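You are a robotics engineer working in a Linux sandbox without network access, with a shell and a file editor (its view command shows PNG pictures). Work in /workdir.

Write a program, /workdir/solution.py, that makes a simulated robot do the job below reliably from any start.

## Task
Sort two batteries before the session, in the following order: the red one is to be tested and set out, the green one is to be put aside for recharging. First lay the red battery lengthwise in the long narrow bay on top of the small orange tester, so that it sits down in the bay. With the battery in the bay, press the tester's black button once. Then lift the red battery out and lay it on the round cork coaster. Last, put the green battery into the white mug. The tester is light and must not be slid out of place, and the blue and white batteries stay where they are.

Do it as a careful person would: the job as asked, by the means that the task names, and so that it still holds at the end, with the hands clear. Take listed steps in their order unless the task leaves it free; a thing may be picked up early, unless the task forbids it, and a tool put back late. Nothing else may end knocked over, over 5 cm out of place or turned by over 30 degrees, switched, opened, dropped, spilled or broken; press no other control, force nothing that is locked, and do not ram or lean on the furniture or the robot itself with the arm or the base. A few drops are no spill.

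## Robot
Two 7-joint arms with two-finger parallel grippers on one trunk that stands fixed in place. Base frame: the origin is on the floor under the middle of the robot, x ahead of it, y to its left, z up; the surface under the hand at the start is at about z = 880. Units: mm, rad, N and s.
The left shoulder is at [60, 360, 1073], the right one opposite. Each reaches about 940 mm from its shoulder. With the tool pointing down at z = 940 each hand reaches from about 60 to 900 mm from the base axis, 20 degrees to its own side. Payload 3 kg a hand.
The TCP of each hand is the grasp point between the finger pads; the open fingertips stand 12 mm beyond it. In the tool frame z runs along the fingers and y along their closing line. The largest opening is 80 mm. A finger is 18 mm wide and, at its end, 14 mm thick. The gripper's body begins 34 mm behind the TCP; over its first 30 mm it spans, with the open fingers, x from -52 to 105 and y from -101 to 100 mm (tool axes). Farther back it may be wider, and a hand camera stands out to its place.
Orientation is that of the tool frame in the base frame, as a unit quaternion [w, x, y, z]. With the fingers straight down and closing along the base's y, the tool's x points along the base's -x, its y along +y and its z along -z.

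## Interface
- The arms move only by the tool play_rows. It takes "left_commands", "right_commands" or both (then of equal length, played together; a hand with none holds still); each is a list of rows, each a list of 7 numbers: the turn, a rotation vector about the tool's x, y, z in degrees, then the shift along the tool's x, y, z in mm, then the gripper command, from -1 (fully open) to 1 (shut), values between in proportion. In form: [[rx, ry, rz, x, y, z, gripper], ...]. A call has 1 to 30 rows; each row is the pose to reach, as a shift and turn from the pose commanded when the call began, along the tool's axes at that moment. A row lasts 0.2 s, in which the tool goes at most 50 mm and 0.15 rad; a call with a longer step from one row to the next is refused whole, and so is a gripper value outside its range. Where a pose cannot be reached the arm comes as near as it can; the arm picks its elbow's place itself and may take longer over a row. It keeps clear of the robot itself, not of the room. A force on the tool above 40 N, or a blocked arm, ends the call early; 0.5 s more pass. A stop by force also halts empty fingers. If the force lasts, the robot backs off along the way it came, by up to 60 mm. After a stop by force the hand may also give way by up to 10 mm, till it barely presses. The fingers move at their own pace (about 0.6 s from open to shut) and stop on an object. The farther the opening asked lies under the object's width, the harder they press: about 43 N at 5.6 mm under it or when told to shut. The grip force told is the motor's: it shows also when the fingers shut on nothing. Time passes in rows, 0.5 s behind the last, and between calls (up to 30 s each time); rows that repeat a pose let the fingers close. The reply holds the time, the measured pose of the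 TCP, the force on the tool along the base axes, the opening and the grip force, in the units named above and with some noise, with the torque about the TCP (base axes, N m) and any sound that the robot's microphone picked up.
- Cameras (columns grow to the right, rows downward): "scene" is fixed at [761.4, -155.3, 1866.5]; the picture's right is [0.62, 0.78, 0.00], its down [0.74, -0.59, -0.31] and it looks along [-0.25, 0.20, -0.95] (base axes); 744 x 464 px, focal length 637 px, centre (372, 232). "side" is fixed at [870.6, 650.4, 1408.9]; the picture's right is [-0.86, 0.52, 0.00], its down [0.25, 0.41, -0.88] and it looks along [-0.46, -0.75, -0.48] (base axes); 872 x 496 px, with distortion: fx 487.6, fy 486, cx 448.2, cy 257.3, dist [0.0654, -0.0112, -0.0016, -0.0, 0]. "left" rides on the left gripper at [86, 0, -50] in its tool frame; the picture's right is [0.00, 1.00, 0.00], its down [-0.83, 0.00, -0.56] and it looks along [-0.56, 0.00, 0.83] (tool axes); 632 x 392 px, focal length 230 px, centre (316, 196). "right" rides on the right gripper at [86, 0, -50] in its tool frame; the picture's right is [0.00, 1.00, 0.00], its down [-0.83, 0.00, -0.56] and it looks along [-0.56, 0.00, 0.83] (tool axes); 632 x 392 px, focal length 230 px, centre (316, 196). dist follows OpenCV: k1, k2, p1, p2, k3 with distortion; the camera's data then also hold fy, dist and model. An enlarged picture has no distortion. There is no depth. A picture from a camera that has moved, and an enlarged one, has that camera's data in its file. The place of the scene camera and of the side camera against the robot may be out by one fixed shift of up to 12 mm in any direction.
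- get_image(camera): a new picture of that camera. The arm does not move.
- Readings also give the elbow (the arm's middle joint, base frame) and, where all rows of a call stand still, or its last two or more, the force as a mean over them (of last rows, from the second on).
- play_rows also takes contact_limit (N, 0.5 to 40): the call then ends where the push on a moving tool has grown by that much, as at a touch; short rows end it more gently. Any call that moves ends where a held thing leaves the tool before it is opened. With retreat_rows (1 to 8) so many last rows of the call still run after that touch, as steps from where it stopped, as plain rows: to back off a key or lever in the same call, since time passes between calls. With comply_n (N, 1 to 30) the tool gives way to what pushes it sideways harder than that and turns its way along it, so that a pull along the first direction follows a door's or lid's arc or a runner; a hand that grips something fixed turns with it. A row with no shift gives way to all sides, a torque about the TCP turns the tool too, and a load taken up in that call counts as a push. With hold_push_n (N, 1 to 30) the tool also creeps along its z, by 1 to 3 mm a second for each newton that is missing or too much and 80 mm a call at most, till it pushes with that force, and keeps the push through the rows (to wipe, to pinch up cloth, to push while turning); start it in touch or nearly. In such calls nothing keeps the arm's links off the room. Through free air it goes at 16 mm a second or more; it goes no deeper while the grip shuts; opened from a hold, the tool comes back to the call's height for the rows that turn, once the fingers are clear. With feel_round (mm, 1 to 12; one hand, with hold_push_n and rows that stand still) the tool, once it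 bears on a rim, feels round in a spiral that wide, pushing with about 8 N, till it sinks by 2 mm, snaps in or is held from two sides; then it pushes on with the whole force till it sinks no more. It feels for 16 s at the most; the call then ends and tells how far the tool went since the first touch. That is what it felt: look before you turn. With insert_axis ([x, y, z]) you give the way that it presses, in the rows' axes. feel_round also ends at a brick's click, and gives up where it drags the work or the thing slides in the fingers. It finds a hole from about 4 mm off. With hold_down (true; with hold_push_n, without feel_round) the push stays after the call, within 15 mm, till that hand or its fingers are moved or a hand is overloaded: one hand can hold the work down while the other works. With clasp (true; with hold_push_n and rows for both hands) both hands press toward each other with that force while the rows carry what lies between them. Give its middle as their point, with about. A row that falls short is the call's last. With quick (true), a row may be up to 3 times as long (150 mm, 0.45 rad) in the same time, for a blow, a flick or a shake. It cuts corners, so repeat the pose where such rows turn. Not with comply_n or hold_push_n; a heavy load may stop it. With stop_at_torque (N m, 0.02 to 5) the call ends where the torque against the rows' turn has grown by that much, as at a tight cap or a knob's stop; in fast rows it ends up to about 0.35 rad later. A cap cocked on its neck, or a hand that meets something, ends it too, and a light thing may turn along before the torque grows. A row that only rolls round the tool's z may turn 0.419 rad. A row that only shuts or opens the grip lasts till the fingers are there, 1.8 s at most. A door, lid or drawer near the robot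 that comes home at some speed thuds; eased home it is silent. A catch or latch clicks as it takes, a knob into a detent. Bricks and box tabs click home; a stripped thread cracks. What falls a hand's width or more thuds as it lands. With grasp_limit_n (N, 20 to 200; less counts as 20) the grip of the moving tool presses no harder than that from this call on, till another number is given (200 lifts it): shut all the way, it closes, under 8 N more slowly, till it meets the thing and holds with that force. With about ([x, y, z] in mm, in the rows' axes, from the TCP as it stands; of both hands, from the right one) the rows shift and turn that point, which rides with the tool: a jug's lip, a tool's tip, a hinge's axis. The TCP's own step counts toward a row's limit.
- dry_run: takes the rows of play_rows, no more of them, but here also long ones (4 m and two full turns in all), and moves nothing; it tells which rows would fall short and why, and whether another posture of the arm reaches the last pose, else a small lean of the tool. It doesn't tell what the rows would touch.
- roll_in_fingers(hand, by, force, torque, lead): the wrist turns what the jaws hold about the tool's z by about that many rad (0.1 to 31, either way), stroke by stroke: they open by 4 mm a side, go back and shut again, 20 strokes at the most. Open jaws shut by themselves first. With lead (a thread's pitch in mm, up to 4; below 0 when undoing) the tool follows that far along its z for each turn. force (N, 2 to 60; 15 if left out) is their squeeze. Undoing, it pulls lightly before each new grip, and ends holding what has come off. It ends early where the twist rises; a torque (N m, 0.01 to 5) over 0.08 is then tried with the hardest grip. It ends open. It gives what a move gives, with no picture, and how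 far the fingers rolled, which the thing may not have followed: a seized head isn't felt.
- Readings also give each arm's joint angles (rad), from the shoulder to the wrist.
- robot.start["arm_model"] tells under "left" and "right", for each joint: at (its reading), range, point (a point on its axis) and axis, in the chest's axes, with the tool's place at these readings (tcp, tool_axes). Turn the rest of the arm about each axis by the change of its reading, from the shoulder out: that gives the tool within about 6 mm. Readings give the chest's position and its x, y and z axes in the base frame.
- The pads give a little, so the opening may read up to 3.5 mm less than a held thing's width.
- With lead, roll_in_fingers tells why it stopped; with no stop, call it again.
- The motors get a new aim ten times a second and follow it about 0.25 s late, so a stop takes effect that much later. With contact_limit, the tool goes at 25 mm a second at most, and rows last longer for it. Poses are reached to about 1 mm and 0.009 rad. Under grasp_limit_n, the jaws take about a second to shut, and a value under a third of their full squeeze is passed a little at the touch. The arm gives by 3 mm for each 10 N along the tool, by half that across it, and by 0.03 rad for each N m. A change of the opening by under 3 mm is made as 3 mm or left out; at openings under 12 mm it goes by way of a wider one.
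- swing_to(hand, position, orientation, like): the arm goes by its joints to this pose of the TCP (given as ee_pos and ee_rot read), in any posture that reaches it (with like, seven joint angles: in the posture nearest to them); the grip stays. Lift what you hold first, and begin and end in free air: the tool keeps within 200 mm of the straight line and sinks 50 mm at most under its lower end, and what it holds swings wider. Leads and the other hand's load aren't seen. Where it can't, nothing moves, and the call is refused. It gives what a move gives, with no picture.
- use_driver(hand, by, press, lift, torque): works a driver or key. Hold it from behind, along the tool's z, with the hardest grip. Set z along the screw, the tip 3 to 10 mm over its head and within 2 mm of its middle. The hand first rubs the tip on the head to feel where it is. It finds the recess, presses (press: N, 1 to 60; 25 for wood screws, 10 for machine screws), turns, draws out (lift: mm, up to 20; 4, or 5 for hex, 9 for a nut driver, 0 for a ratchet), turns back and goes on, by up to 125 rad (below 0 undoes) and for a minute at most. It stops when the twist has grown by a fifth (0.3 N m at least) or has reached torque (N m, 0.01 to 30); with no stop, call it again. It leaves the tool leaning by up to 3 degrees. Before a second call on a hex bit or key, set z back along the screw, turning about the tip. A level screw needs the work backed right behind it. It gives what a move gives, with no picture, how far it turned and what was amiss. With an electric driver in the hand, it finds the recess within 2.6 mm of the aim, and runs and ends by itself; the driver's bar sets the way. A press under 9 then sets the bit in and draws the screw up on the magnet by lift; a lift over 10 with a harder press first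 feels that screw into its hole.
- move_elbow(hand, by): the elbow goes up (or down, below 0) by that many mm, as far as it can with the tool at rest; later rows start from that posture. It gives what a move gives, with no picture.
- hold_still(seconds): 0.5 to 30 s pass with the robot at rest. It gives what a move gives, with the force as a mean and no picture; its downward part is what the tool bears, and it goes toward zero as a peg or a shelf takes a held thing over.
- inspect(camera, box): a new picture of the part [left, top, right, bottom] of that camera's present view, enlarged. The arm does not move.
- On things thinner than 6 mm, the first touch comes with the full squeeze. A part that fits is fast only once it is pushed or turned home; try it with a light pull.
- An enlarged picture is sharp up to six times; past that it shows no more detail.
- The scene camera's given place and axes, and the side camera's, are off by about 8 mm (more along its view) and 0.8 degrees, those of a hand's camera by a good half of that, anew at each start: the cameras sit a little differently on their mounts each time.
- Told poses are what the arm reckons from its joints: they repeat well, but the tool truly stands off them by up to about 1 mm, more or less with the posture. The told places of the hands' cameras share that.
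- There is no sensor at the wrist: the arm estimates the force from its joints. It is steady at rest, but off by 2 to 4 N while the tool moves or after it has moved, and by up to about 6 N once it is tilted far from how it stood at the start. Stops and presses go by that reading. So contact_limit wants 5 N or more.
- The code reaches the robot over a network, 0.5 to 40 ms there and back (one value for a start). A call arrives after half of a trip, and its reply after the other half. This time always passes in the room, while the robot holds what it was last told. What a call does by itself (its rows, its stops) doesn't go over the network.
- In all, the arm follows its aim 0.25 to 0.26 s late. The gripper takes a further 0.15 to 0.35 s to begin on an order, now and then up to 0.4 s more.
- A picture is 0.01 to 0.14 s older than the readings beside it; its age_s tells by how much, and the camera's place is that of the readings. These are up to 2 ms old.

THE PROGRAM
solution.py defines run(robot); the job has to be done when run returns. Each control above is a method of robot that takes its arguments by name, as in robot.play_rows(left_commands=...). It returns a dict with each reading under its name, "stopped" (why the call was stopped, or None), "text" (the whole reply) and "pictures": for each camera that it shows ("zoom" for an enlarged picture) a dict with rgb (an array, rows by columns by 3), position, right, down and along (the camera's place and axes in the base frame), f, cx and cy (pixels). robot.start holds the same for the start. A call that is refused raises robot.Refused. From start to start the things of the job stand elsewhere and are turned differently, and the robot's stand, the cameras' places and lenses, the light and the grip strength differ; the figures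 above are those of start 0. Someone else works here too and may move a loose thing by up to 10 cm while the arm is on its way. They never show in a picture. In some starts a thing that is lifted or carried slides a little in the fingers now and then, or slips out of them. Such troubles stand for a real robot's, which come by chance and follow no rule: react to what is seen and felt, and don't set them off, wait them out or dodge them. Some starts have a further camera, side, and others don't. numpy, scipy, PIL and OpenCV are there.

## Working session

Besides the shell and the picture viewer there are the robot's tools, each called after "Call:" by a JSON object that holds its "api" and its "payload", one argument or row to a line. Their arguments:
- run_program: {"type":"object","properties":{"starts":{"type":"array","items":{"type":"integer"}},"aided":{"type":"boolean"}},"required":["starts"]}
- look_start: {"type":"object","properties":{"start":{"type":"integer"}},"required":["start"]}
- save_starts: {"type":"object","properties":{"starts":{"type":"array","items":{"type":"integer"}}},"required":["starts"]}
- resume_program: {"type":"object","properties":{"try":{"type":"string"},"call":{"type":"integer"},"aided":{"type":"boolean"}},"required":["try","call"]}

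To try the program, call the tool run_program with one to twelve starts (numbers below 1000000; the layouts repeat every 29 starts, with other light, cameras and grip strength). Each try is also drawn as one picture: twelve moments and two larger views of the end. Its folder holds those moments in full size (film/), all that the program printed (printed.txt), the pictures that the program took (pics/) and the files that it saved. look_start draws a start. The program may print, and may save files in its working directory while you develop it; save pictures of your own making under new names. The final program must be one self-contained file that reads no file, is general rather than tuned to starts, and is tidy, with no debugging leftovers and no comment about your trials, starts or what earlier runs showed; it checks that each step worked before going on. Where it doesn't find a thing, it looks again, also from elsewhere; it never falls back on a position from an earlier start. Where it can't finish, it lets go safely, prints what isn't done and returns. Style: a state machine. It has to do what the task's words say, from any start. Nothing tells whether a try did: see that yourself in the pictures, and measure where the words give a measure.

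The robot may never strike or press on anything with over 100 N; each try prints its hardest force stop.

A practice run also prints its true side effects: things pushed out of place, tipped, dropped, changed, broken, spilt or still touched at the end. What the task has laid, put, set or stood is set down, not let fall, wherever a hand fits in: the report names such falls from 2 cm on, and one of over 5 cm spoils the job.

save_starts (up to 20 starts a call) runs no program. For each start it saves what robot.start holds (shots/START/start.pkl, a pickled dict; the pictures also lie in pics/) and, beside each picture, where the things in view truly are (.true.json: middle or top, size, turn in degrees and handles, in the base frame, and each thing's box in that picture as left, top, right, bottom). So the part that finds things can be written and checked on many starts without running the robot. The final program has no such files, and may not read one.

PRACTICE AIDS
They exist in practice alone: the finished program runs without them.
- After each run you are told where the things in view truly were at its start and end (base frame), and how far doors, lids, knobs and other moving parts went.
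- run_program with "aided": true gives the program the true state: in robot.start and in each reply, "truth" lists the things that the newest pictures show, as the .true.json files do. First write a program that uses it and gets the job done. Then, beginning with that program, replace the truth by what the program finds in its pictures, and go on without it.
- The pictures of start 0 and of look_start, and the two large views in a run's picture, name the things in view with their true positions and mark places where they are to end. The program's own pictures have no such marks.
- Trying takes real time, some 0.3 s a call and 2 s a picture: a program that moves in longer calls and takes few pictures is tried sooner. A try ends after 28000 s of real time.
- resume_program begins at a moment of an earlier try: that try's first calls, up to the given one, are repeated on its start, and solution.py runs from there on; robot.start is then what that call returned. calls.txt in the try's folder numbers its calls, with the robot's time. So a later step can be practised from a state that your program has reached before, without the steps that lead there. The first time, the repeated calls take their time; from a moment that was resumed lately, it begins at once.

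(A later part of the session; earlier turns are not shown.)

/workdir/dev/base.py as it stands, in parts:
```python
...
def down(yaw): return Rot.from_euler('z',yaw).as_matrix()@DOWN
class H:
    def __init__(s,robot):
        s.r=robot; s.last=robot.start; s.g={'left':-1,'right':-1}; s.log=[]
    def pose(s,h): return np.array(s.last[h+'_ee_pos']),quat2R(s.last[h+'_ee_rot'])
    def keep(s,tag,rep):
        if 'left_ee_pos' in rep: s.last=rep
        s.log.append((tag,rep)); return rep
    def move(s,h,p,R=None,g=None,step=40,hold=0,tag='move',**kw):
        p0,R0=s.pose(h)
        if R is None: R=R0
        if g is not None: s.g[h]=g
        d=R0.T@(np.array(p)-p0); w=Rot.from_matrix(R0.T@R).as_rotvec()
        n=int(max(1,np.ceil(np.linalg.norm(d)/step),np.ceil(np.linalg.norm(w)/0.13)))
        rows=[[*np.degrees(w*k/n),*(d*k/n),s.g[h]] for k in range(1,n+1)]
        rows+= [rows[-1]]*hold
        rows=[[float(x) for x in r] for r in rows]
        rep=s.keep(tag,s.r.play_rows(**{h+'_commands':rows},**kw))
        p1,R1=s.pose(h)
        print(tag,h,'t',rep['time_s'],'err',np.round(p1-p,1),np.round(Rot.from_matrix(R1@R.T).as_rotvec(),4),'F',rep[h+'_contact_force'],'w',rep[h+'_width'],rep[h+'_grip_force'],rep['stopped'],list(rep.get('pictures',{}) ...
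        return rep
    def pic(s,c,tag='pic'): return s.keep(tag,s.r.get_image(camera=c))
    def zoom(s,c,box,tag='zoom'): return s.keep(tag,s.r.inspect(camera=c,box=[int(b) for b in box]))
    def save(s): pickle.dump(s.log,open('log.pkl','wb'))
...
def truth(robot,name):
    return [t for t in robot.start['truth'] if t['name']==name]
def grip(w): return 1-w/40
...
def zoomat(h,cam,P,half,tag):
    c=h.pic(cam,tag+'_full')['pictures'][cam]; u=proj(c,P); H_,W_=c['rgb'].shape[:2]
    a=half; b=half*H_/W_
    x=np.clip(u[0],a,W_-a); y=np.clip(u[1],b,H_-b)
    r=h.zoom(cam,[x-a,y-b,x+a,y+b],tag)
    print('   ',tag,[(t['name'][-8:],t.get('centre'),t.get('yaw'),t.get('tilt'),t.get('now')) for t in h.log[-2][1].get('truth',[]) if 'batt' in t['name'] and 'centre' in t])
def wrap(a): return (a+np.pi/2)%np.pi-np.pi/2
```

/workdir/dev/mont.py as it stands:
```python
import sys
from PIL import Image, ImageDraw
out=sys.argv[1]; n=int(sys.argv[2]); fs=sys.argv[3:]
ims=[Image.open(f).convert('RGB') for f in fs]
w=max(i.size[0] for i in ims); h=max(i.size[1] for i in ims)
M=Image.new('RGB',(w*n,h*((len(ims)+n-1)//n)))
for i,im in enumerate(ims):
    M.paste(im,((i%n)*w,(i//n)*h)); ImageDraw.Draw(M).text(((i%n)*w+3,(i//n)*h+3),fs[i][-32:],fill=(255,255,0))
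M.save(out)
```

Call:
{"api": "run_program", "payload": {
  "starts": [0],
  "aided": true
}}

```text
start 0: the program ran to its end; ended at 74 s after 91 calls; force stops 0; side effects: none; picture: runs/004_start0/film.png
truly, at the start (base frame, mm): rechargeable battery middle [734.0, 198.0, 887.0], turned 93.0 degrees; battery tester's bay top [680.0, -43.0, 896.0], turned -90.0 degrees; battery test button middle [664.0, -89.0, 906.0], slid to -0.0 (shut 0.0, open 2.0); coaster middle [634.0, 214.0, 883.0], turned 177.0 degrees; rechargeable battery middle [571.0, -71.0, 887.0], turned 141.0 degrees; mug middle [578.0, -248.0, 927.0], turned 74.0 degrees; battery tester middle [680.0, -73.0, 892.0], turned -90.0 degrees
truly, at the end (base frame, mm): rechargeable battery middle [680.0, -46.0, 903.0], turned 90.0 degrees; battery tester's bay top [681.0, -45.0, 896.0], turned -90.0 degrees; battery test button middle [665.0, -91.0, 906.0], slid to -0.0 (shut 0.0, open 2.0); coaster middle [657.0, 150.0, 883.0], turned 176.0 degrees; rechargeable battery middle [572.0, -266.0, 894.0], turned 91.0 degrees; mug middle [578.0, -248.0, 927.0], turned 74.0 degrees; battery tester middle [681.0, -75.0, 892.0], turned -90.0 degrees; recorder power switch middle [890.0, -256.0, 923.0], slid to 0.0 (shut 0.0, open 12.0); memory card middle [879.0, -356.0, 902.0], turned -76.0 degrees; recorder's grey button middle [903.0, -187.0, 920.0], slid to -0.0 (shut 0.0, open 2.0); memory card middle [890.0, -400.0, 902.0], turned -76.0 degrees; recorder's red button middle [908.0, -142.0, 920.0], slid to -0.0 (shut 0.0, open 2.0); card stand middle [890.0, -400.0, 889.0], turned -76.0 degrees; desk recorder middle [954.0, -203.0, 899.0], turned -96.0 degrees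; memory card middle [901.0, -444.0, 902.0], turned -76.0 degrees; metronome switch middle [886.0, -8.0, 915.0], slid to 0.0 (shut 0.0, open 12.0)
truly, parts that move: battery test button slides from 0 (shut) to 2 (open) mm: -0 at the start, -0 to 1.6 on the way, -0 at the end; tempo knob turns from 0 (shut) to 270 (open) degrees: -0 at the start, -0 to -0 on the way, -0 at the end; metronome switch slides from 0 (shut) to 12 (open) mm: 0 at the start, 0 to 0 on the way, 0 at the end; recorder's red button slides from 0 (shut) to 2 (open) mm: -0 at the start, -0 to -0 on the way, -0 at the end; recorder's grey button slides from 0 (shut) to 2 (open) mm: -0 at the start, -0 to -0 on the way, -0 at the end; recorder power switch slides from 0 (shut) to 12 (open) mm: 0 at the start, 0 to 0 on the way, 0 at the end
, 2.0, -1.0] w 12.6 43.1 None []
fine right t 66.1 err [ 0.3  0.3 -0.4] [-0.004 -0.002  0.006] F [0.2, 0.7, 0.8] w 12.6 42.7 None []
fine right t 66.8 err [ 0.3 -0.   0. ] [ 0.006  0.002 -0.002] F [-0.3, -0.5, -0.5] w 12.6 43.1 None []
fine right t 67.5 err [ 0.2  0.4 -0.2] [ 0.004  0.002 -0.002] F [-0.1, -0.1, 0.4] w 12.6 42.8 None []
    overmug [(' battery', [680.0, -46.0, 903.0], 90.0, 15, None), ('t button', [665.0, -91.0, 906.0], None, None, -0.0), (' battery', [573.0, -266.0, 990.0], 90.0, 14, None), ('y tester', [681.0, -75.0, 892.0], -90.0, 0, None)]
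inmug right t 70.0 err [ 0.1 -0.3  0.3] [-0.002 -0.006 -0.002] F [0.0, 0.0, 1.3] w 12.6 43.6 None []
    inmug [(' battery', [680.0, -46.0, 903.0], 90.0, 15, None), ('t button', [665.0, -91.0, 906.0], None, None, -0.0), (' battery', [572.0, -266.0, 951.0], 90.0, 15, None), ('y tester', [681.0, -75.0, 892.0], -90.0, 0, None)]
    inmug_side [(' battery', [680.0, -46.0, 903.0], 90.0, 15, None), ('t button', [665.0, -91.0, 906.0], None, None, -0.0), (' battery', [572.0, -266.0, 951.0], 90.0, 15, None), ('y tester', [681.0, -75.0, 892.0], -90.0, 0, None)]
release right t 71.4 err [-0.1 -0.1  0.1] [-0.008  0.002  0.006] F [0.1, 0.8, 0.6] w 18.5 0.1 None []
time_s: 71.4
left_ee_pos: [500.7, 350.7, 1199.7]
left_ee_rot: [-0.003, 0.001, 1.0, -0.001]
left_contact_force: [0.7, 0.0, 0.8]
left_mean force: [0.6, -0.03, 0.81]
left_wrist_torque: [0.21, -0.09, 0.04]
left_width: 30.1
left_grip_force: 0.0
left_joint angles: [0.066, -0.374, -0.038, 2.131, -0.012, 1.389, 0.031]
left_elbow: [21.9, 366.0, 1397.1]
right_ee_pos: [572.8, -266.7, 963.4]
right_ee_rot: [-0.001, -0.003, 1.0, -0.004]
right_contact_force: [0.1, 0.8, 0.6]
right_mean force: [0.16, 0.85, 0.73]
right_wrist_torque: [-0.14, 0.11, 0.04]
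right_width: 18.5
right_grip_force: 0.1
right_joint angles: [0.188, 0.066, -0.007, 2.288, -0.01, 0.791, 0.182]
right_elbow: [161.9, -340.9, 1383.2]
right joints allow a turn about the tool's z of: [1.92, -3.84]
chest position: [-0.0, 0.1, 1073.0]
chest axes: [[1.0, 0.0, 0.0], [0.0, 1.0, 0.0], [0.0, 0.0, 1.0]]
move right t 73.1 err [ 0.5  0.3 -1.5] [0.004 0.004 0.   ] F [0.6, -1.0, 0.9] w 18.5 0.1 None []
move right t 74.2 err [-0.6 -0.2  0.6] [-0.002 -0.002 -0.002] F [-0.5, 0.1, 0.1] w 18.5 0.1 None []
    done [(' battery', [680.0, -46.0, 903.0], 90.0, 15, None), ('t button', [665.0, -91.0, 906.0], None, None, -0.0), (' battery', [572.0, -266.0, 894.0], 91.0, 15, None), ('y tester', [681.0, -75.0, 892.0], -90.0, 0, None)]
```

```bash
cd /workdir; cut -c1-330 runs/004_start0/printed.txt | grep -v "^left_\|^right_\|^chest"; P=runs/004_start0/pics; python3 dev/mont.py dev/m.png 3 $(ls $P/*zoom.png | head -12);  python3 dev/mont.py dev/m2.png 3 $(ls $P/*zoom.png | tail -n +13)
```

```text
move right t 1.8 err [-0.2  0.  -0.2] [ 0.002 -0.002  0.002] F [1.6, 0.5, -0.2] w 79.9 0.1 None []
move left t 4.5 err [-0.7 -0.3  0.5] [ 0.0019  0.004  -0.0044] F [1.4, 0.0, 0.3] w 40.0 0.0 None []
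fine left t 5.2 err [ 0.2 -0.6 -0.2] [-0.0039 -0.0021  0.0056] F [0.3, -0.5, 1.0] w 40.0 0.0 None []
fine left t 5.9 err [ 0.1 -0.6 -0.9] [-0.0039 -0.0021  0.0036] F [0.4, 0.0, 0.6] w 40.0 0.1 None []
fine left t 6.6 err [0.3 0.9 0.5] [ 0.0038  0.0061 -0.0044] F [0.2, -1.3, 0.3] w 40.0 0.2 None []
fine left t 7.8 err [-0.1  0.2 -0.6] [ 0.0042 -0.0059 -0.0044] F [0.8, 0.2, -0.5] w 40.0 0.1 None []
fine left t 8.5 err [-0.2 -0.1  0.7] [-0.0039 -0.0021  0.0056] F [-0.4, -0.6, -1.2] w 40.0 0.2 None []
fine left t 9.2 err [-0.1  0.4  0.1] [ 0.0019  0.004  -0.0024] F [-0.4, -0.1, -0.5] w 40.0 0.1 None []
grip left t 10.7 err [ 0.6 -0.5  0. ] [ 0.0019  0.0021 -0.0024] F [-0.2, -0.5, -1.2] w 13.0 43.5 None []
    gripped [(' battery', [734.0, 197.0, 887.0], 93.0, 1, None), ('t button', [664.0, -89.0, 906.0], None, None, -0.0), (' battery', [571.0, -71.0, 887.0], 141.0, 0, None), ('y tester', [680.0, -73.0, 892.0], -90.0, 0, None), (' charger', [1100.0, 180.0, 894.0], -81.0, 0, None), (' battery', [1073.0, -1.0, 893.0], -98.0, 9, None
move left t 11.7 err [-0.7 -0.1 -0.3] [-0.0059 -0.0042 -0.0024] F [1.1, -0.2, -1.1] w 13.0 42.8 None []
    lifted [(' battery', [733.0, 197.0, 939.0], 93.0, 1, None), ('t button', [664.0, -89.0, 906.0], None, None, -0.0), (' battery', [571.0, -71.0, 887.0], 141.0, 0, None), ('y tester', [680.0, -73.0, 892.0], -90.0, 0, None), (' charger', [1100.0, 180.0, 894.0], -81.0, 0, None), (' battery', [1073.0, -1.0, 893.0], -98.0, 9, None)
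move left t 13.6 err [ 1.6 -0.2 -0.9] [ 0.    -0.004  0.004] F [1.3, -0.3, -0.4] w 12.8 42.9 None []
fine left t 14.5 err [-0.1 -0.2 -0.6] [0.004 0.006 0.004] F [0.6, 0.6, -1.6] w 12.8 43.3 None []
fine left t 15.2 err [-0.1  0.   0.9] [-0.002 -0.004 -0.006] F [0.6, 0.0, -1.3] w 12.8 43.5 None []
fine left t 15.9 err [-0.3  0.  -0.2] [0.004 0.004 0.004] F [-0.1, -0.1, -0.4] w 12.8 42.7 None []
    hover [(' battery', [679.0, -44.0, 917.0], 90.0, 7, None), ('t button', [664.0, -89.0, 906.0], None, None, -0.0), (' battery', [571.0, -71.0, 887.0], 141.0, 0, None), ('y tester', [680.0, -73.0, 892.0], -90.0, 0, None), (' battery', [1068.0, -37.0, 893.0], -98.0, 9, None)]
insert left t 17.6 err [ 0.1 -0.4 10.5] [-0.002 -0.002  0.004] F [2.1, -0.9, 0.4] w 12.8 43.0 stopped in row 6 (left hand): the force on the tool changed by as much as was asked; the commanded pose now lies on the row's line, as far along as the tool got []
time_s: 17.6
left joints allow a turn about the tool's z of: [4.538, -1.571]
stopped in row 6 (left hand): the force on the tool changed by as much as was asked; the commanded pose now lies on the row's line, as far along as the tool got
    inserted [(' battery', [679.0, -44.0, 908.0], 90.0, 7, None), ('t button', [664.0, -89.0, 906.0], None, None, -0.0), (' battery', [571.0, -71.0, 887.0], 141.0, 0, None), ('y tester', [680.0, -73.0, 892.0], -90.0, 0, None), (' battery', [1068.0, -37.0, 893.0], -98.0, 9, None)]
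move left t 18.4 err [ 0.  -0.1 -0.5] [-0.002 -0.002 -0.006] F [1.7, -0.8, -0.8] w 12.8 42.3 None []
release left t 19.7 err [0.1 0.2 0.4] [0.004 0.004 0.004] F [1.1, -0.6, -0.9] w 25.7 0.0 None []
move left t 20.5 err [0.4 0.5 0. ] [-0.002 -0.002  0.004] F [0.4, 0.0, 0.3] w 25.7 0.1 None []
    seated [(' battery', [679.0, -44.0, 903.0], 90.0, 15, None), ('t button', [664.0, -89.0, 906.0], None, None, -0.0), (' battery', [571.0, -71.0, 887.0], 141.0, 0, None), ('y tester', [680.0, -73.0, 892.0], -90.0, 0, None), (' battery', [1068.0, -37.0, 893.0], -98.0, 9, None)]
move left t 22.1 err [-1.1  0.  -0.1] [-0.002 -0.002 -0.006] F [0.9, -0.2, -1.2] w 0.0 33.6 None []
fine left t 22.8 err [0.5 0.8 0.4] [0.004 0.004 0.004] F [-0.6, -1.2, -0.2] w 0.0 32.8 None []
fine left t 23.5 err [ 0.1 -0.6  0.1] [-0.002 -0.004 -0.008] F [-0.3, -1.2, -1.4] w 0.0 33.3 None []
fine left t 24.2 err [ 0.  -0.2 -0.6] [0.004 0.004 0.004] F [-0.6, 0.0, -0.9] w 0.0 33.1 None []
press left t 26.2 err [-0.3 -0.2  4.9] [-0.002 -0.002  0.004] F [-1.5, -0.3, 2.5] w 0.0 33.0 stopped in row 7 (left hand): the force on the tool changed by as much as was asked; the commanded pose now lies on the row's line, as far along as the tool got []
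time_s: 26.2
left joints allow a turn about the tool's z of: [4.538, -1.571]
heard: click, click, click
stopped in row 7 (left hand): the force on the tool changed by as much as was asked; the commanded pose now lies on the row's line, as far along as the tool got
    pressed [(' battery', [680.0, -43.0, 903.0], 90.0, 15, None), ('t button', [665.0, -89.0, 904.0], None, None, 1.6), (' battery', [571.0, -71.0, 887.0], 141.0, 0, None), ('y tester', [681.0, -73.0, 892.0], -90.0, 0, None)]
    pressed_side [(' battery', [680.0, -43.0, 903.0], 90.0, 15, None), ('t button', [665.0, -89.0, 904.0], None, None, 1.6), (' battery', [571.0, -71.0, 887.0], 141.0, 0, None), ('y tester', [681.0, -73.0, 892.0], -90.0, 0, None)]
move left t 27.2 err [-0.4  0.6 -1.5] [ 0.002  0.004 -0.008] F [0.9, -1.0, -0.6] w 0.0 33.5 None []
    after_press [(' battery', [680.0, -43.0, 903.0], 90.0, 14, None), ('t button', [665.0, -89.0, 906.0], None, None, -0.0), (' battery', [571.0, -71.0, 887.0], 141.0, 0, None), ('y tester', [681.0, -73.0, 892.0], -90.0, 0, None)]
move left t 28.5 err [ 0.6 -0.6  0.4] [-0.004 -0.006  0.002] F [-1.2, -0.3, -0.6] w 25.9 0.0 None []
fine left t 29.2 err [-0.4 -0.3  1.4] [0.002 0.002 0.002] F [-0.4, -0.4, -0.5] w 25.9 0.1 None []
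fine left t 29.9 err [ 0.2  0.8 -1.4] [0.002 0.002 0.002] F [0.0, -0.4, -0.6] w 25.9 0.1 None []
fine left t 30.6 err [-0.2  0.2  0.2] [0.002 0.002 0.002] F [0.1, 0.3, -1.6] w 25.9 0.1 None []
touch left t 32.6 err [ 0.4 -0.4  5.6] [-0.004 -0.004  0.002] F [1.1, 1.2, 1.4] w 25.9 0.1 stopped in row 8 (left hand): the force on the tool changed by as much as was asked; the commanded pose now lies on the row's line, as far along as the tool got []
time_s: 32.6
left joints allow a turn about the tool's z of: [4.538, -1.571]
stopped in row 8 (left hand): the force on the tool changed by as much as was asked; the commanded pose now lies on the row's line, as far along as the tool got
move left t 33.3 err [0.2 0.  0.3] [ 0.002  0.002 -0.006] F [0.6, 0.4, 0.3] w 25.9 0.1 None []
regrip left t 35.0 err [ 0.4 -0.2  4.7] [-0.004 -0.002  0.002] F [0.1, 0.2, 7.7] w 0.0 33.8 None []
    regripped [(' battery', [680.0, -46.0, 903.0], 90.0, 15, None), ('t button', [665.0, -91.0, 906.0], None, None, -0.0), (' battery', [571.0, -71.0, 887.0], 141.0, 0, None), ('y tester', [681.0, -75.0, 892.0], -90.0, 0, None), (' battery', [1068.0, -37.0, 893.0], -98.0, 9, None)]
move left t 36.2 err [-0.2  0.4 -5.6] [0.    0.    0.002] F [0.4, 0.0, -0.8] w 0.0 33.6 None []
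    out [(' battery', [680.0, -46.0, 903.0], 90.0, 15, None), ('t button', [665.0, -91.0, 906.0], None, None, -0.0), (' battery', [571.0, -71.0, 887.0], 141.0, 0, None), ('y tester', [681.0, -75.0, 892.0], -90.0, 0, None), (' battery', [1068.0, -37.0, 893.0], -98.0, 9, None)]
    out2 [(' battery', [680.0, -46.0, 903.0], 90.0, 15, None), ('t button', [665.0, -91.0, 906.0], None, None, -0.0), (' battery', [571.0, -71.0, 887.0], 141.0, 0, None), ('y tester', [681.0, -75.0, 892.0], -90.0, 0, None), (' battery', [1068.0, -37.0, 893.0], -98.0, 9, None)]
move left t 43.8 err [-0.4  0.3  1.2] [ 0.002  0.002 -0.002] F [0.4, -0.8, -0.5] w 0.0 32.8 None []
    overco [(' battery', [680.0, -46.0, 903.0], 90.0, 15, None), ('t button', [665.0, -91.0, 906.0], None, None, -0.0), (' battery', [571.0, -71.0, 887.0], 141.0, 0, None), ('y tester', [681.0, -75.0, 892.0], -90.0, 0, None)]
lay left t 46.7 err [ 0.7 -0.7 -0.2] [ 0.002  0.004 -0.002] F [0.3, -0.9, 0.6] w 0.0 33.1 None []
release left t 48.0 err [-0.2  0.1 -0.3] [-0.004 -0.004 -0.002] F [0.4, -0.1, 0.2] w 30.1 0.0 None []
move left t 49.1 err [0.  0.3 0.2] [ 0.002 -0.002  0.008] F [0.2, -0.4, 0.4] w 30.1 0.0 None []
    oncoaster [(' battery', [680.0, -46.0, 903.0], 90.0, 15, None), ('t button', [665.0, -91.0, 906.0], None, None, -0.0), (' battery', [571.0, -71.0, 887.0], 141.0, 0, None), ('y tester', [681.0, -75.0, 892.0], -90.0, 0, None)]
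move left t 51.2 err [ 1.1  0.  -0.6] [-0.004  0.004 -0.004] F [0.9, -0.3, -1.9] w 30.1 0.0 None []
move right t 54.5 err [-0.5 -1.6  0.4] [ 0.0001  0.0045 -0.0031] F [1.7, 0.8, -0.6] w 40.0 0.1 None []
fine right t 56.8 err [0.8 1.8 0.1] [-0.001  -0.0071  0.0059] F [0.8, 0.3, -0.3] w 40.0 0.1 None []
fine right t 57.5 err [ 0.3 -0.5  0.2] [ 0.0045 -0.0001 -0.0031] F [0.6, -0.3, -0.6] w 40.0 0.2 None []
fine right t 58.2 err [-0.7  0.2  0.2] [-0.0026  0.0054 -0.0031] F [0.6, -0.1, 0.5] w 40.0 0.0 None []
    green [(' battery', [680.0, -46.0, 903.0], 90.0, 15, None), ('t button', [665.0, -91.0, 906.0], None, None, -0.0), (' battery', [571.0, -71.0, 887.0], 141.0, 0, None), ('y tester', [681.0, -75.0, 892.0], -90.0, 0, None)]
fine right t 59.3 err [ 0.7 -0.2  0.5] [ 0.0017 -0.0036  0.0014] F [-0.6, 0.3, 0.5] w 40.0 0.1 None []
fine right t 60.0 err [ 0.2  0.7 -0.5] [-0.0045  0.0001  0.0014] F [1.1, 1.2, 0.5] w 40.0 0.3 None []
fine right t 60.7 err [-0.7 -0.3 -1.2] [ 0.0017 -0.0036  0.0014] F [0.4, 0.5, 0.0] w 40.0 0.1 None []
grip right t 62.2 err [ 0.8 -0.2  0.7] [0.0001 0.0045 0.0014] F [-0.6, 1.8, -0.2] w 12.8 43.1 None []
move right t 63.5 err [-0.5 -0.6  0.4] [0.0019 0.0053 0.0014] F [-0.6, 1.3, -0.6] w 12.6 42.9 None []
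move right t 65.4 err [-1.2  0.2  0.6] [-0.002 -0.006 -0.008] F [1.5, 2.0, -1.0] w 12.6 43.1 None []
fine right t 66.1 err [ 0.3  0.3 -0.4] [-0.004 -0.002  0.006] F [0.2, 0.7, 0.8] w 12.6 42.7 None []
fine right t 66.8 err [ 0.3 -0.   0. ] [ 0.006  0.002 -0.002] F [-0.3, -0.5, -0.5] w 12.6 43.1 None []
fine right t 67.5 err [ 0.2  0.4 -0.2] [ 0.004  0.002 -0.002] F [-0.1, -0.1, 0.4] w 12.6 42.8 None []
    overmug [(' battery', [680.0, -46.0, 903.0], 90.0, 15, None), ('t button', [665.0, -91.0, 906.0], None, None, -0.0), (' battery', [573.0, -266.0, 990.0], 90.0, 14, None), ('y tester', [681.0, -75.0, 892.0], -90.0, 0, None)]
inmug right t 70.0 err [ 0.1 -0.3  0.3] [-0.002 -0.006 -0.002] F [0.0, 0.0, 1.3] w 12.6 43.6 None []
    inmug [(' battery', [680.0, -46.0, 903.0], 90.0, 15, None), ('t button', [665.0, -91.0, 906.0], None, None, -0.0), (' battery', [572.0, -266.0, 951.0], 90.0, 15, None), ('y tester', [681.0, -75.0, 892.0], -90.0, 0, None)]
    inmug_side [(' battery', [680.0, -46.0, 903.0], 90.0, 15, None), ('t button', [665.0, -91.0, 906.0], None, None, -0.0), (' battery', [572.0, -266.0, 951.0], 90.0, 15, None), ('y tester', [681.0, -75.0, 892.0], -90.0, 0, None)]
release right t 71.4 err [-0.1 -0.1  0.1] [-0.008  0.002  0.006] F [0.1, 0.8, 0.6] w 18.5 0.1 None []
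time_s: 71.4
right joints allow a turn about the tool's z of: [1.92, -3.84]
move right t 73.1 err [ 0.5  0.3 -1.5] [0.004 0.004 0.   ] F [0.6, -1.0, 0.9] w 18.5 0.1 None []
move right t 74.2 err [-0.6 -0.2  0.6] [-0.002 -0.002 -0.002] F [-0.5, 0.1, 0.1] w 18.5 0.1 None []
    done [(' battery', [680.0, -46.0, 903.0], 90.0, 15, None), ('t button', [665.0, -91.0, 906.0], None, None, -0.0), (' battery', [572.0, -266.0, 894.0], 91.0, 15, None), ('y tester', [681.0, -75.0, 892.0], -90.0, 0, None)]
```

View /workdir/dev/m.png

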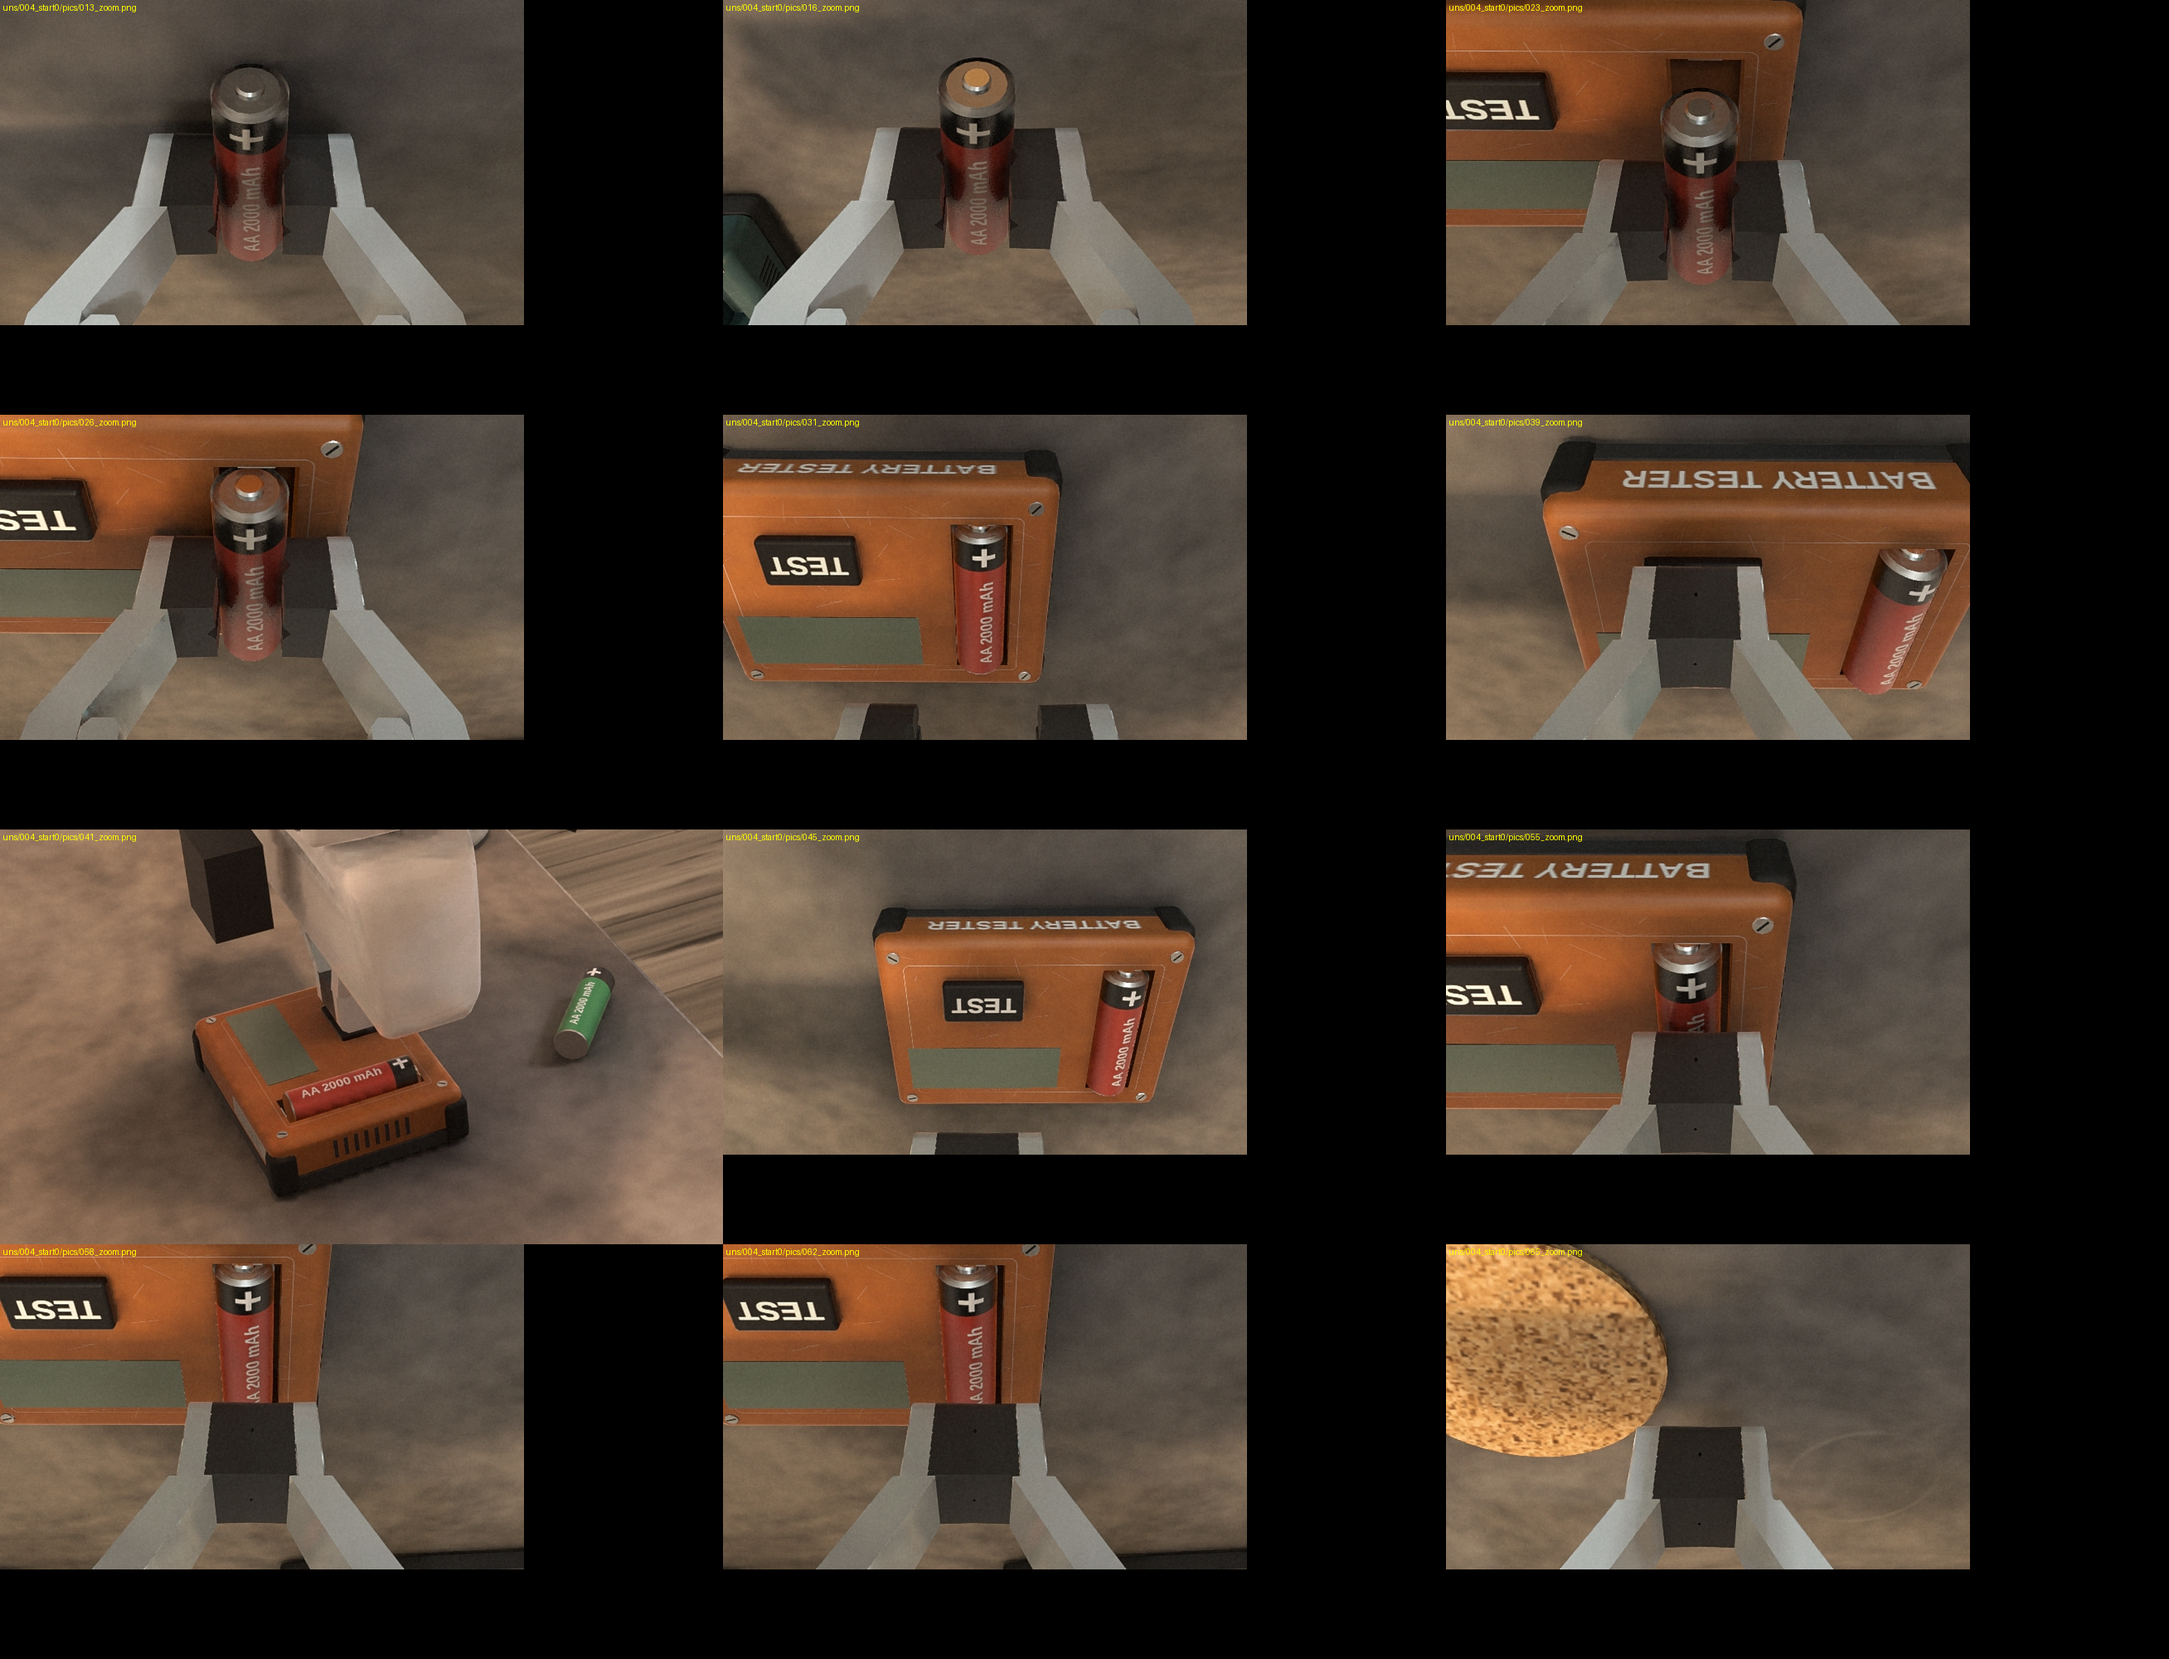

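View /workdir/dev/m2.png

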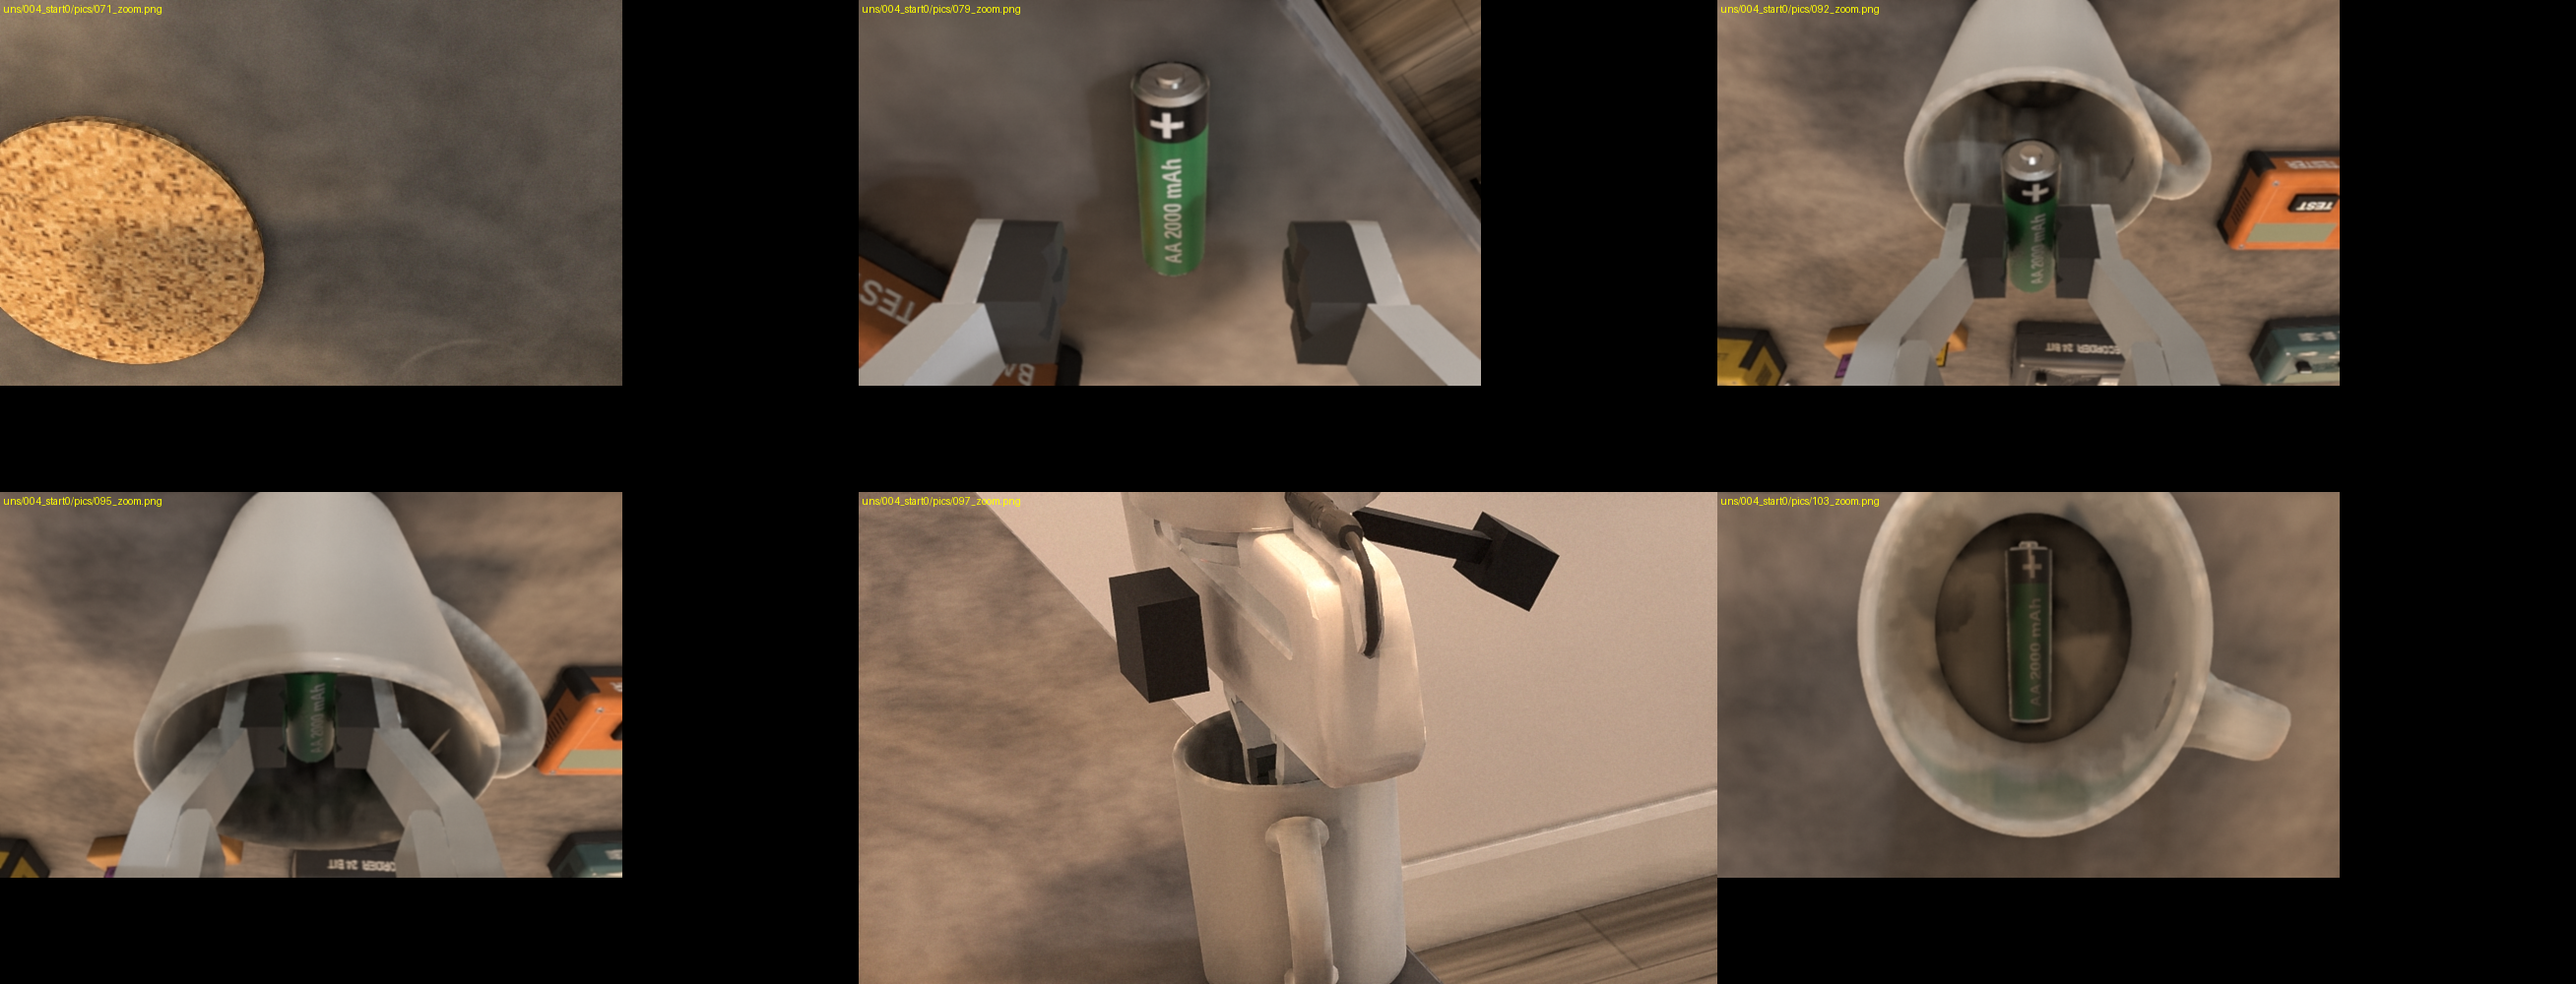

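```bash
cd /workdir; python3 - <<'E'
s=open('dev/base.py').read()
s=s.replace("s.log=[]\n","s.log=[]\n        s.cmd={h:s.pose(h) for h in ('left','right')}\n",1)
s=s.replace("        p0,R0=s.pose(h)\n","        p0,R0=s.cmd[h]\n",1)
s=s.replace("        p1,R1=s.pose(h)\n","        p1,R1=s.pose(h)\n        s.cmd[h]=(np.array(p,float),R) if not rep['stopped'] else (p1,R)\n        if 'heard' in rep: print('HEARD',rep['heard'])\n",1)
s=s.replace("""[(t['name'][-8:],t.get('centre'),t.get('yaw'),t.get('tilt'),t.get('now')) for t in h.log[-2][1].get('truth',[]) if 'batt' in t['name'] and 'centre' in t]""","""[(t['name'][-6:],t.get('centre'),t.get('yaw'),t.get('tilt',t.get('now'))) for t in h.log[-2][1].get('truth',[]) if 'batt' in t['name'] and 'centre' in t and t['centre'][0]<900]""")
open('dev/base.py','w').write(s)
E
cat > dev/e3.py <<'E'
def still(h,L,n=4):
    for i in range(n):
        r=h.keep('still',h.r.hold_still(seconds=0.5)); p,R=h.pose(L); print('   still',np.round(p-h.cmd[L][0],1),np.round(Rot.from_matrix(R@h.cmd[L][1].T).as_rotvec(),3),r[L+'_mean force'],r.get('heard'))
def run(robot):
    h=H(robot)
    bay=np.array(truth(robot,"battery tester's bay")[0]['top'])
    btn=np.array(truth(robot,"battery test button")[0]['centre'])
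    red=max(truth(robot,'rechargeable battery'),key=lambda t:t['centre'][1])
    L='left'
    try:
        h.move('right',[450,-400,1200],down(0))
        P=np.array(red['centre']); R=down(wrap(np.radians(red['yaw'])+0.7)-0.7)
        h.move(L,P+[0,0,60],R,g=grip(66))
        still(h,L)
        h.move(L,P+[0,0,30],R)
        still(h,L)
        zoomat(h,L,P,130,'above')
        h.move(L,P+[0,0,9],R,step=10)
        h.move(L,P+[0,0,9],R,g=1,hold=4,tag='grip')
        zoomat(h,L,P,130,'gripped')
        h.move(L,P+[0,0,60],R)
        zoomat(h,L,P+[0,0,52],130,'lifted')
        R=down(-np.pi/2)
        h.move(L,bay+[0,0,55],R)
        still(h,L)
        h.move(L,bay+[0,0,32],R)
        still(h,L)
        h.move(L,bay+[0.5,0,32],R); h.move(L,bay+[1,0,32],R); h.move(L,bay+[0.5,0,32],R); h.move(L,bay+[0,0,32],R)
        zoomat(h,L,bay+[0,0,15],130,'hover')
        r=h.move(L,bay+[0,0,10],R,step=3,contact_limit=5,tag='insert')
        still(h,L,2)
        zoomat(h,L,bay+[0,0,15],130,'inserted')
        p,_=h.pose(L)
        h.move(L,p+[0,0,1],R)
        h.move(L,p+[0,0,1],R,g=grip(60),hold=3,tag='release')
        h.move(L,bay+[0,0,60],R)
        zoomat(h,L,bay,130,'seated')
        h.move(L,btn+[0,0,35],R,g=1,hold=3)
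        h.move(L,btn+[0,0,20],R)
        r=h.move(L,btn+[0,0,10],R,step=2.5,hold=1,tag='press')
        zoomat(h,L,btn,130,'pressed')
        still(h,L,2)
        h.move(L,btn+[0,0,60],R)
        zoomat(h,L,btn,130,'after_press')
        h.move(L,bay+[0,0,50],R,g=grip(62),hold=2)
        h.move(L,bay+[0,0,30],R)
        r=h.move(L,bay+[0,0,15],R,step=2,contact_limit=5,tag='touch')
        p,_=h.pose(L)
        h.move(L,p+[0,0,0.8],R)
        h.move(L,p+[0,0,0.8],R,g=1,hold=5,tag='regrip')
        zoomat(h,L,bay,130,'regripped')
        h.move(L,bay+[0,0,50],R,step=10)
        zoomat(h,L,bay+[0,0,30],130,'out')
        h.keep('hold',robot.hold_still(seconds=8))
        zoomat(h,L,bay+[0,0,30],130,'out2')
        h.move(L,bay+[0,200,60],R)
        zoomat(h,L,bay+[0,200,45],130,'far')
        zoomat(h,'side',bay+[0,200,100],130,'far_side')
    finally: h.save()
E
cat dev/base.py dev/e3.py > solution.py
```

```text
(no output)
```

Call:
{"api": "run_program", "payload": {
  "starts": [0],
  "aided": true
}}

```text
start 0: the program ran to its end; ended at 63 s after 74 calls; force stops 0; side effects: cell red is still touched; picture: runs/005_start0/film.png
truly, at the start (base frame, mm): rechargeable battery middle [734.0, 198.0, 887.0], turned 93.0 degrees; battery tester's bay top [680.0, -43.0, 896.0], turned -90.0 degrees; battery test button middle [664.0, -89.0, 906.0], slid to -0.0 (shut 0.0, open 2.0); coaster middle [634.0, 214.0, 883.0], turned 177.0 degrees; rechargeable battery middle [571.0, -71.0, 887.0], turned 141.0 degrees; mug middle [578.0, -248.0, 927.0], turned 74.0 degrees; battery tester middle [680.0, -73.0, 892.0], turned -90.0 degrees
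truly, at the end (base frame, mm): rechargeable battery middle [679.0, 159.0, 941.0], turned 90.0 degrees; battery tester's bay top [680.0, -43.0, 896.0], turned -90.0 degrees; battery test button middle [664.0, -89.0, 906.0], slid to -0.0 (shut 0.0, open 2.0); coaster middle [634.0, 214.0, 883.0], turned 177.0 degrees; rechargeable battery middle [571.0, -71.0, 887.0], turned 141.0 degrees; mug middle [578.0, -248.0, 927.0], turned 74.0 degrees; battery tester middle [680.0, -73.0, 892.0], turned -90.0 degrees; tempo knob middle [888.0, 43.0, 917.0], turned to -0.0 degrees (shut 0.0, open 270.0); metronome middle [900.0, 40.0, 895.0], turned -83.0 degrees; metronome switch middle [886.0, -8.0, 915.0], slid to 0.0 (shut 0.0, open 12.0); crumpled lyric sheet middle [849.0, 370.0, 902.0], turned 0.0 degrees; recorder's red button middle [908.0, -142.0, 920.0], slid to -0.0 (shut 0.0, open 2.0); recorder's grey button middle [903.0, -187.0, 920.0], slid to -0.0 (shut 0.0, open 2.0); battery charger middle [1100.0, 180.0, 894.0], turned -81.0 degrees; rechargeable battery middle [1073.0, -1.0, 893.0], turned -98.0 degrees; battery caddy middle [1070.0, -20.0, 886.0], turned -98.0 degrees
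truly, parts that move: battery test button slides from 0 (shut) to 2 (open) mm: -0 at the start, -0 to 2 on the way, -0 at the end; tempo knob turns from 0 (shut) to 270 (open) degrees: -0 at the start, -0 to -0 on the way, -0 at the end; metronome switch slides from 0 (shut) to 12 (open) mm: 0 at the start, 0 to 0 on the way, 0 at the end; recorder's red button slides from 0 (shut) to 2 (open) mm: -0 at the start, -0 to -0 on the way, -0 at the end; recorder's grey button slides from 0 (shut) to 2 (open) mm: -0 at the start, -0 to -0 on the way, -0 at the end; recorder power switch slides from 0 (shut) to 12 (open) mm: 0 at the start, 0 to 0 on the way, 0 at the end
.0 26.6 None []
    pressed [('attery', [679.0, -42.0, 903.0], 90.0, 9), ('button', [664.0, -89.0, 904.0], None, 2.0), ('attery', [571.0, -71.0, 887.0], 141.0, 0), ('tester', [680.0, -73.0, 892.0], -90.0, 0)]
   still [-0.2 -0.3  2.5] [0.    0.    0.001] [0.25, -0.19, 4.22] None
   still [-0.1 -0.4  2.5] [0.    0.    0.001] [0.39, -0.26, 4.19] None
move left t 44.8 err [-0.2 -0.1 -0.5] [-0.      0.0028  0.0014] F [0.5, 0.0, -1.3] w 0.0 26.1 None []
    after_press [('attery', [680.0, -42.0, 903.0], 90.0, 15), ('button', [664.0, -89.0, 906.0], None, -0.0), ('attery', [571.0, -71.0, 887.0], 141.0, 0), ('tester', [680.0, -73.0, 892.0], -90.0, 0)]
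move left t 46.1 err [-0.5 -0.3  0.2] [ 0.0042  0.0014 -0.    ] F [0.0, -1.0, 0.1] w 62.5 0.0 None []
move left t 47.0 err [-0.3 -0.3 -0.1] [ 0.0042  0.0014 -0.    ] F [-0.3, -0.9, -0.3] w 62.5 0.1 None []
touch left t 49.2 err [-0.1 -0.1  5.5] [ 0.0042  0.0014 -0.    ] F [0.5, -1.0, 0.4] w 62.5 0.2 stopped in row 8 (left hand): the force on the tool changed by as much as was asked; the commanded pose now lies on the row's line, as far along as the tool got []
move left t 49.9 err [-0.1 -0.1  0.3] [ 0.0042  0.0014 -0.    ] F [0.3, -1.1, -0.3] w 62.5 0.0 None []
regrip left t 52.0 err [-0.1 -0.1  0.3] [ 0.0042  0.0014 -0.    ] F [0.3, -0.8, -0.3] w 49.0 43.0 None []
    regripped [('attery', [679.0, -41.0, 903.0], 90.0, 15), ('button', [664.0, -89.0, 906.0], None, -0.0), ('attery', [571.0, -71.0, 887.0], 141.0, 0), ('tester', [680.0, -73.0, 892.0], -90.0, 0)]
move left t 53.1 err [-0.4 -0.2 -0.2] [ 0.0042  0.0014 -0.    ] F [-0.5, -0.3, -0.3] w 49.0 42.8 None []
    out [('attery', [679.0, -41.0, 931.0], 90.0, 15), ('button', [664.0, -89.0, 906.0], None, -0.0), ('attery', [571.0, -71.0, 887.0], 141.0, 0), ('tester', [680.0, -73.0, 892.0], -90.0, 0)]
    out2 [('attery', [679.0, -42.0, 931.0], 90.0, 15), ('button', [664.0, -89.0, 906.0], None, -0.0), ('attery', [571.0, -71.0, 887.0], 141.0, 0), ('tester', [680.0, -73.0, 892.0], -90.0, 0)]
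move left t 63.4 err [-0.7 -0.3 -0.3] [ 0.0014  0.0014 -0.0028] F [0.0, 0.3, 0.4] w 49.0 42.5 None []
    far [('attery', [679.0, 158.0, 941.0], 90.0, 15), ('button', [664.0, -89.0, 906.0], None, -0.0), ('attery', [571.0, -71.0, 887.0], 141.0, 0), ('tester', [680.0, -73.0, 892.0], -90.0, 0)]
    far_side [('attery', [679.0, 158.0, 941.0], 90.0, 15), ('button', [664.0, -89.0, 906.0], None, -0.0), ('attery', [571.0, -71.0, 887.0], 141.0, 0), ('tester', [680.0, -73.0, 892.0], -90.0, 0)]
```

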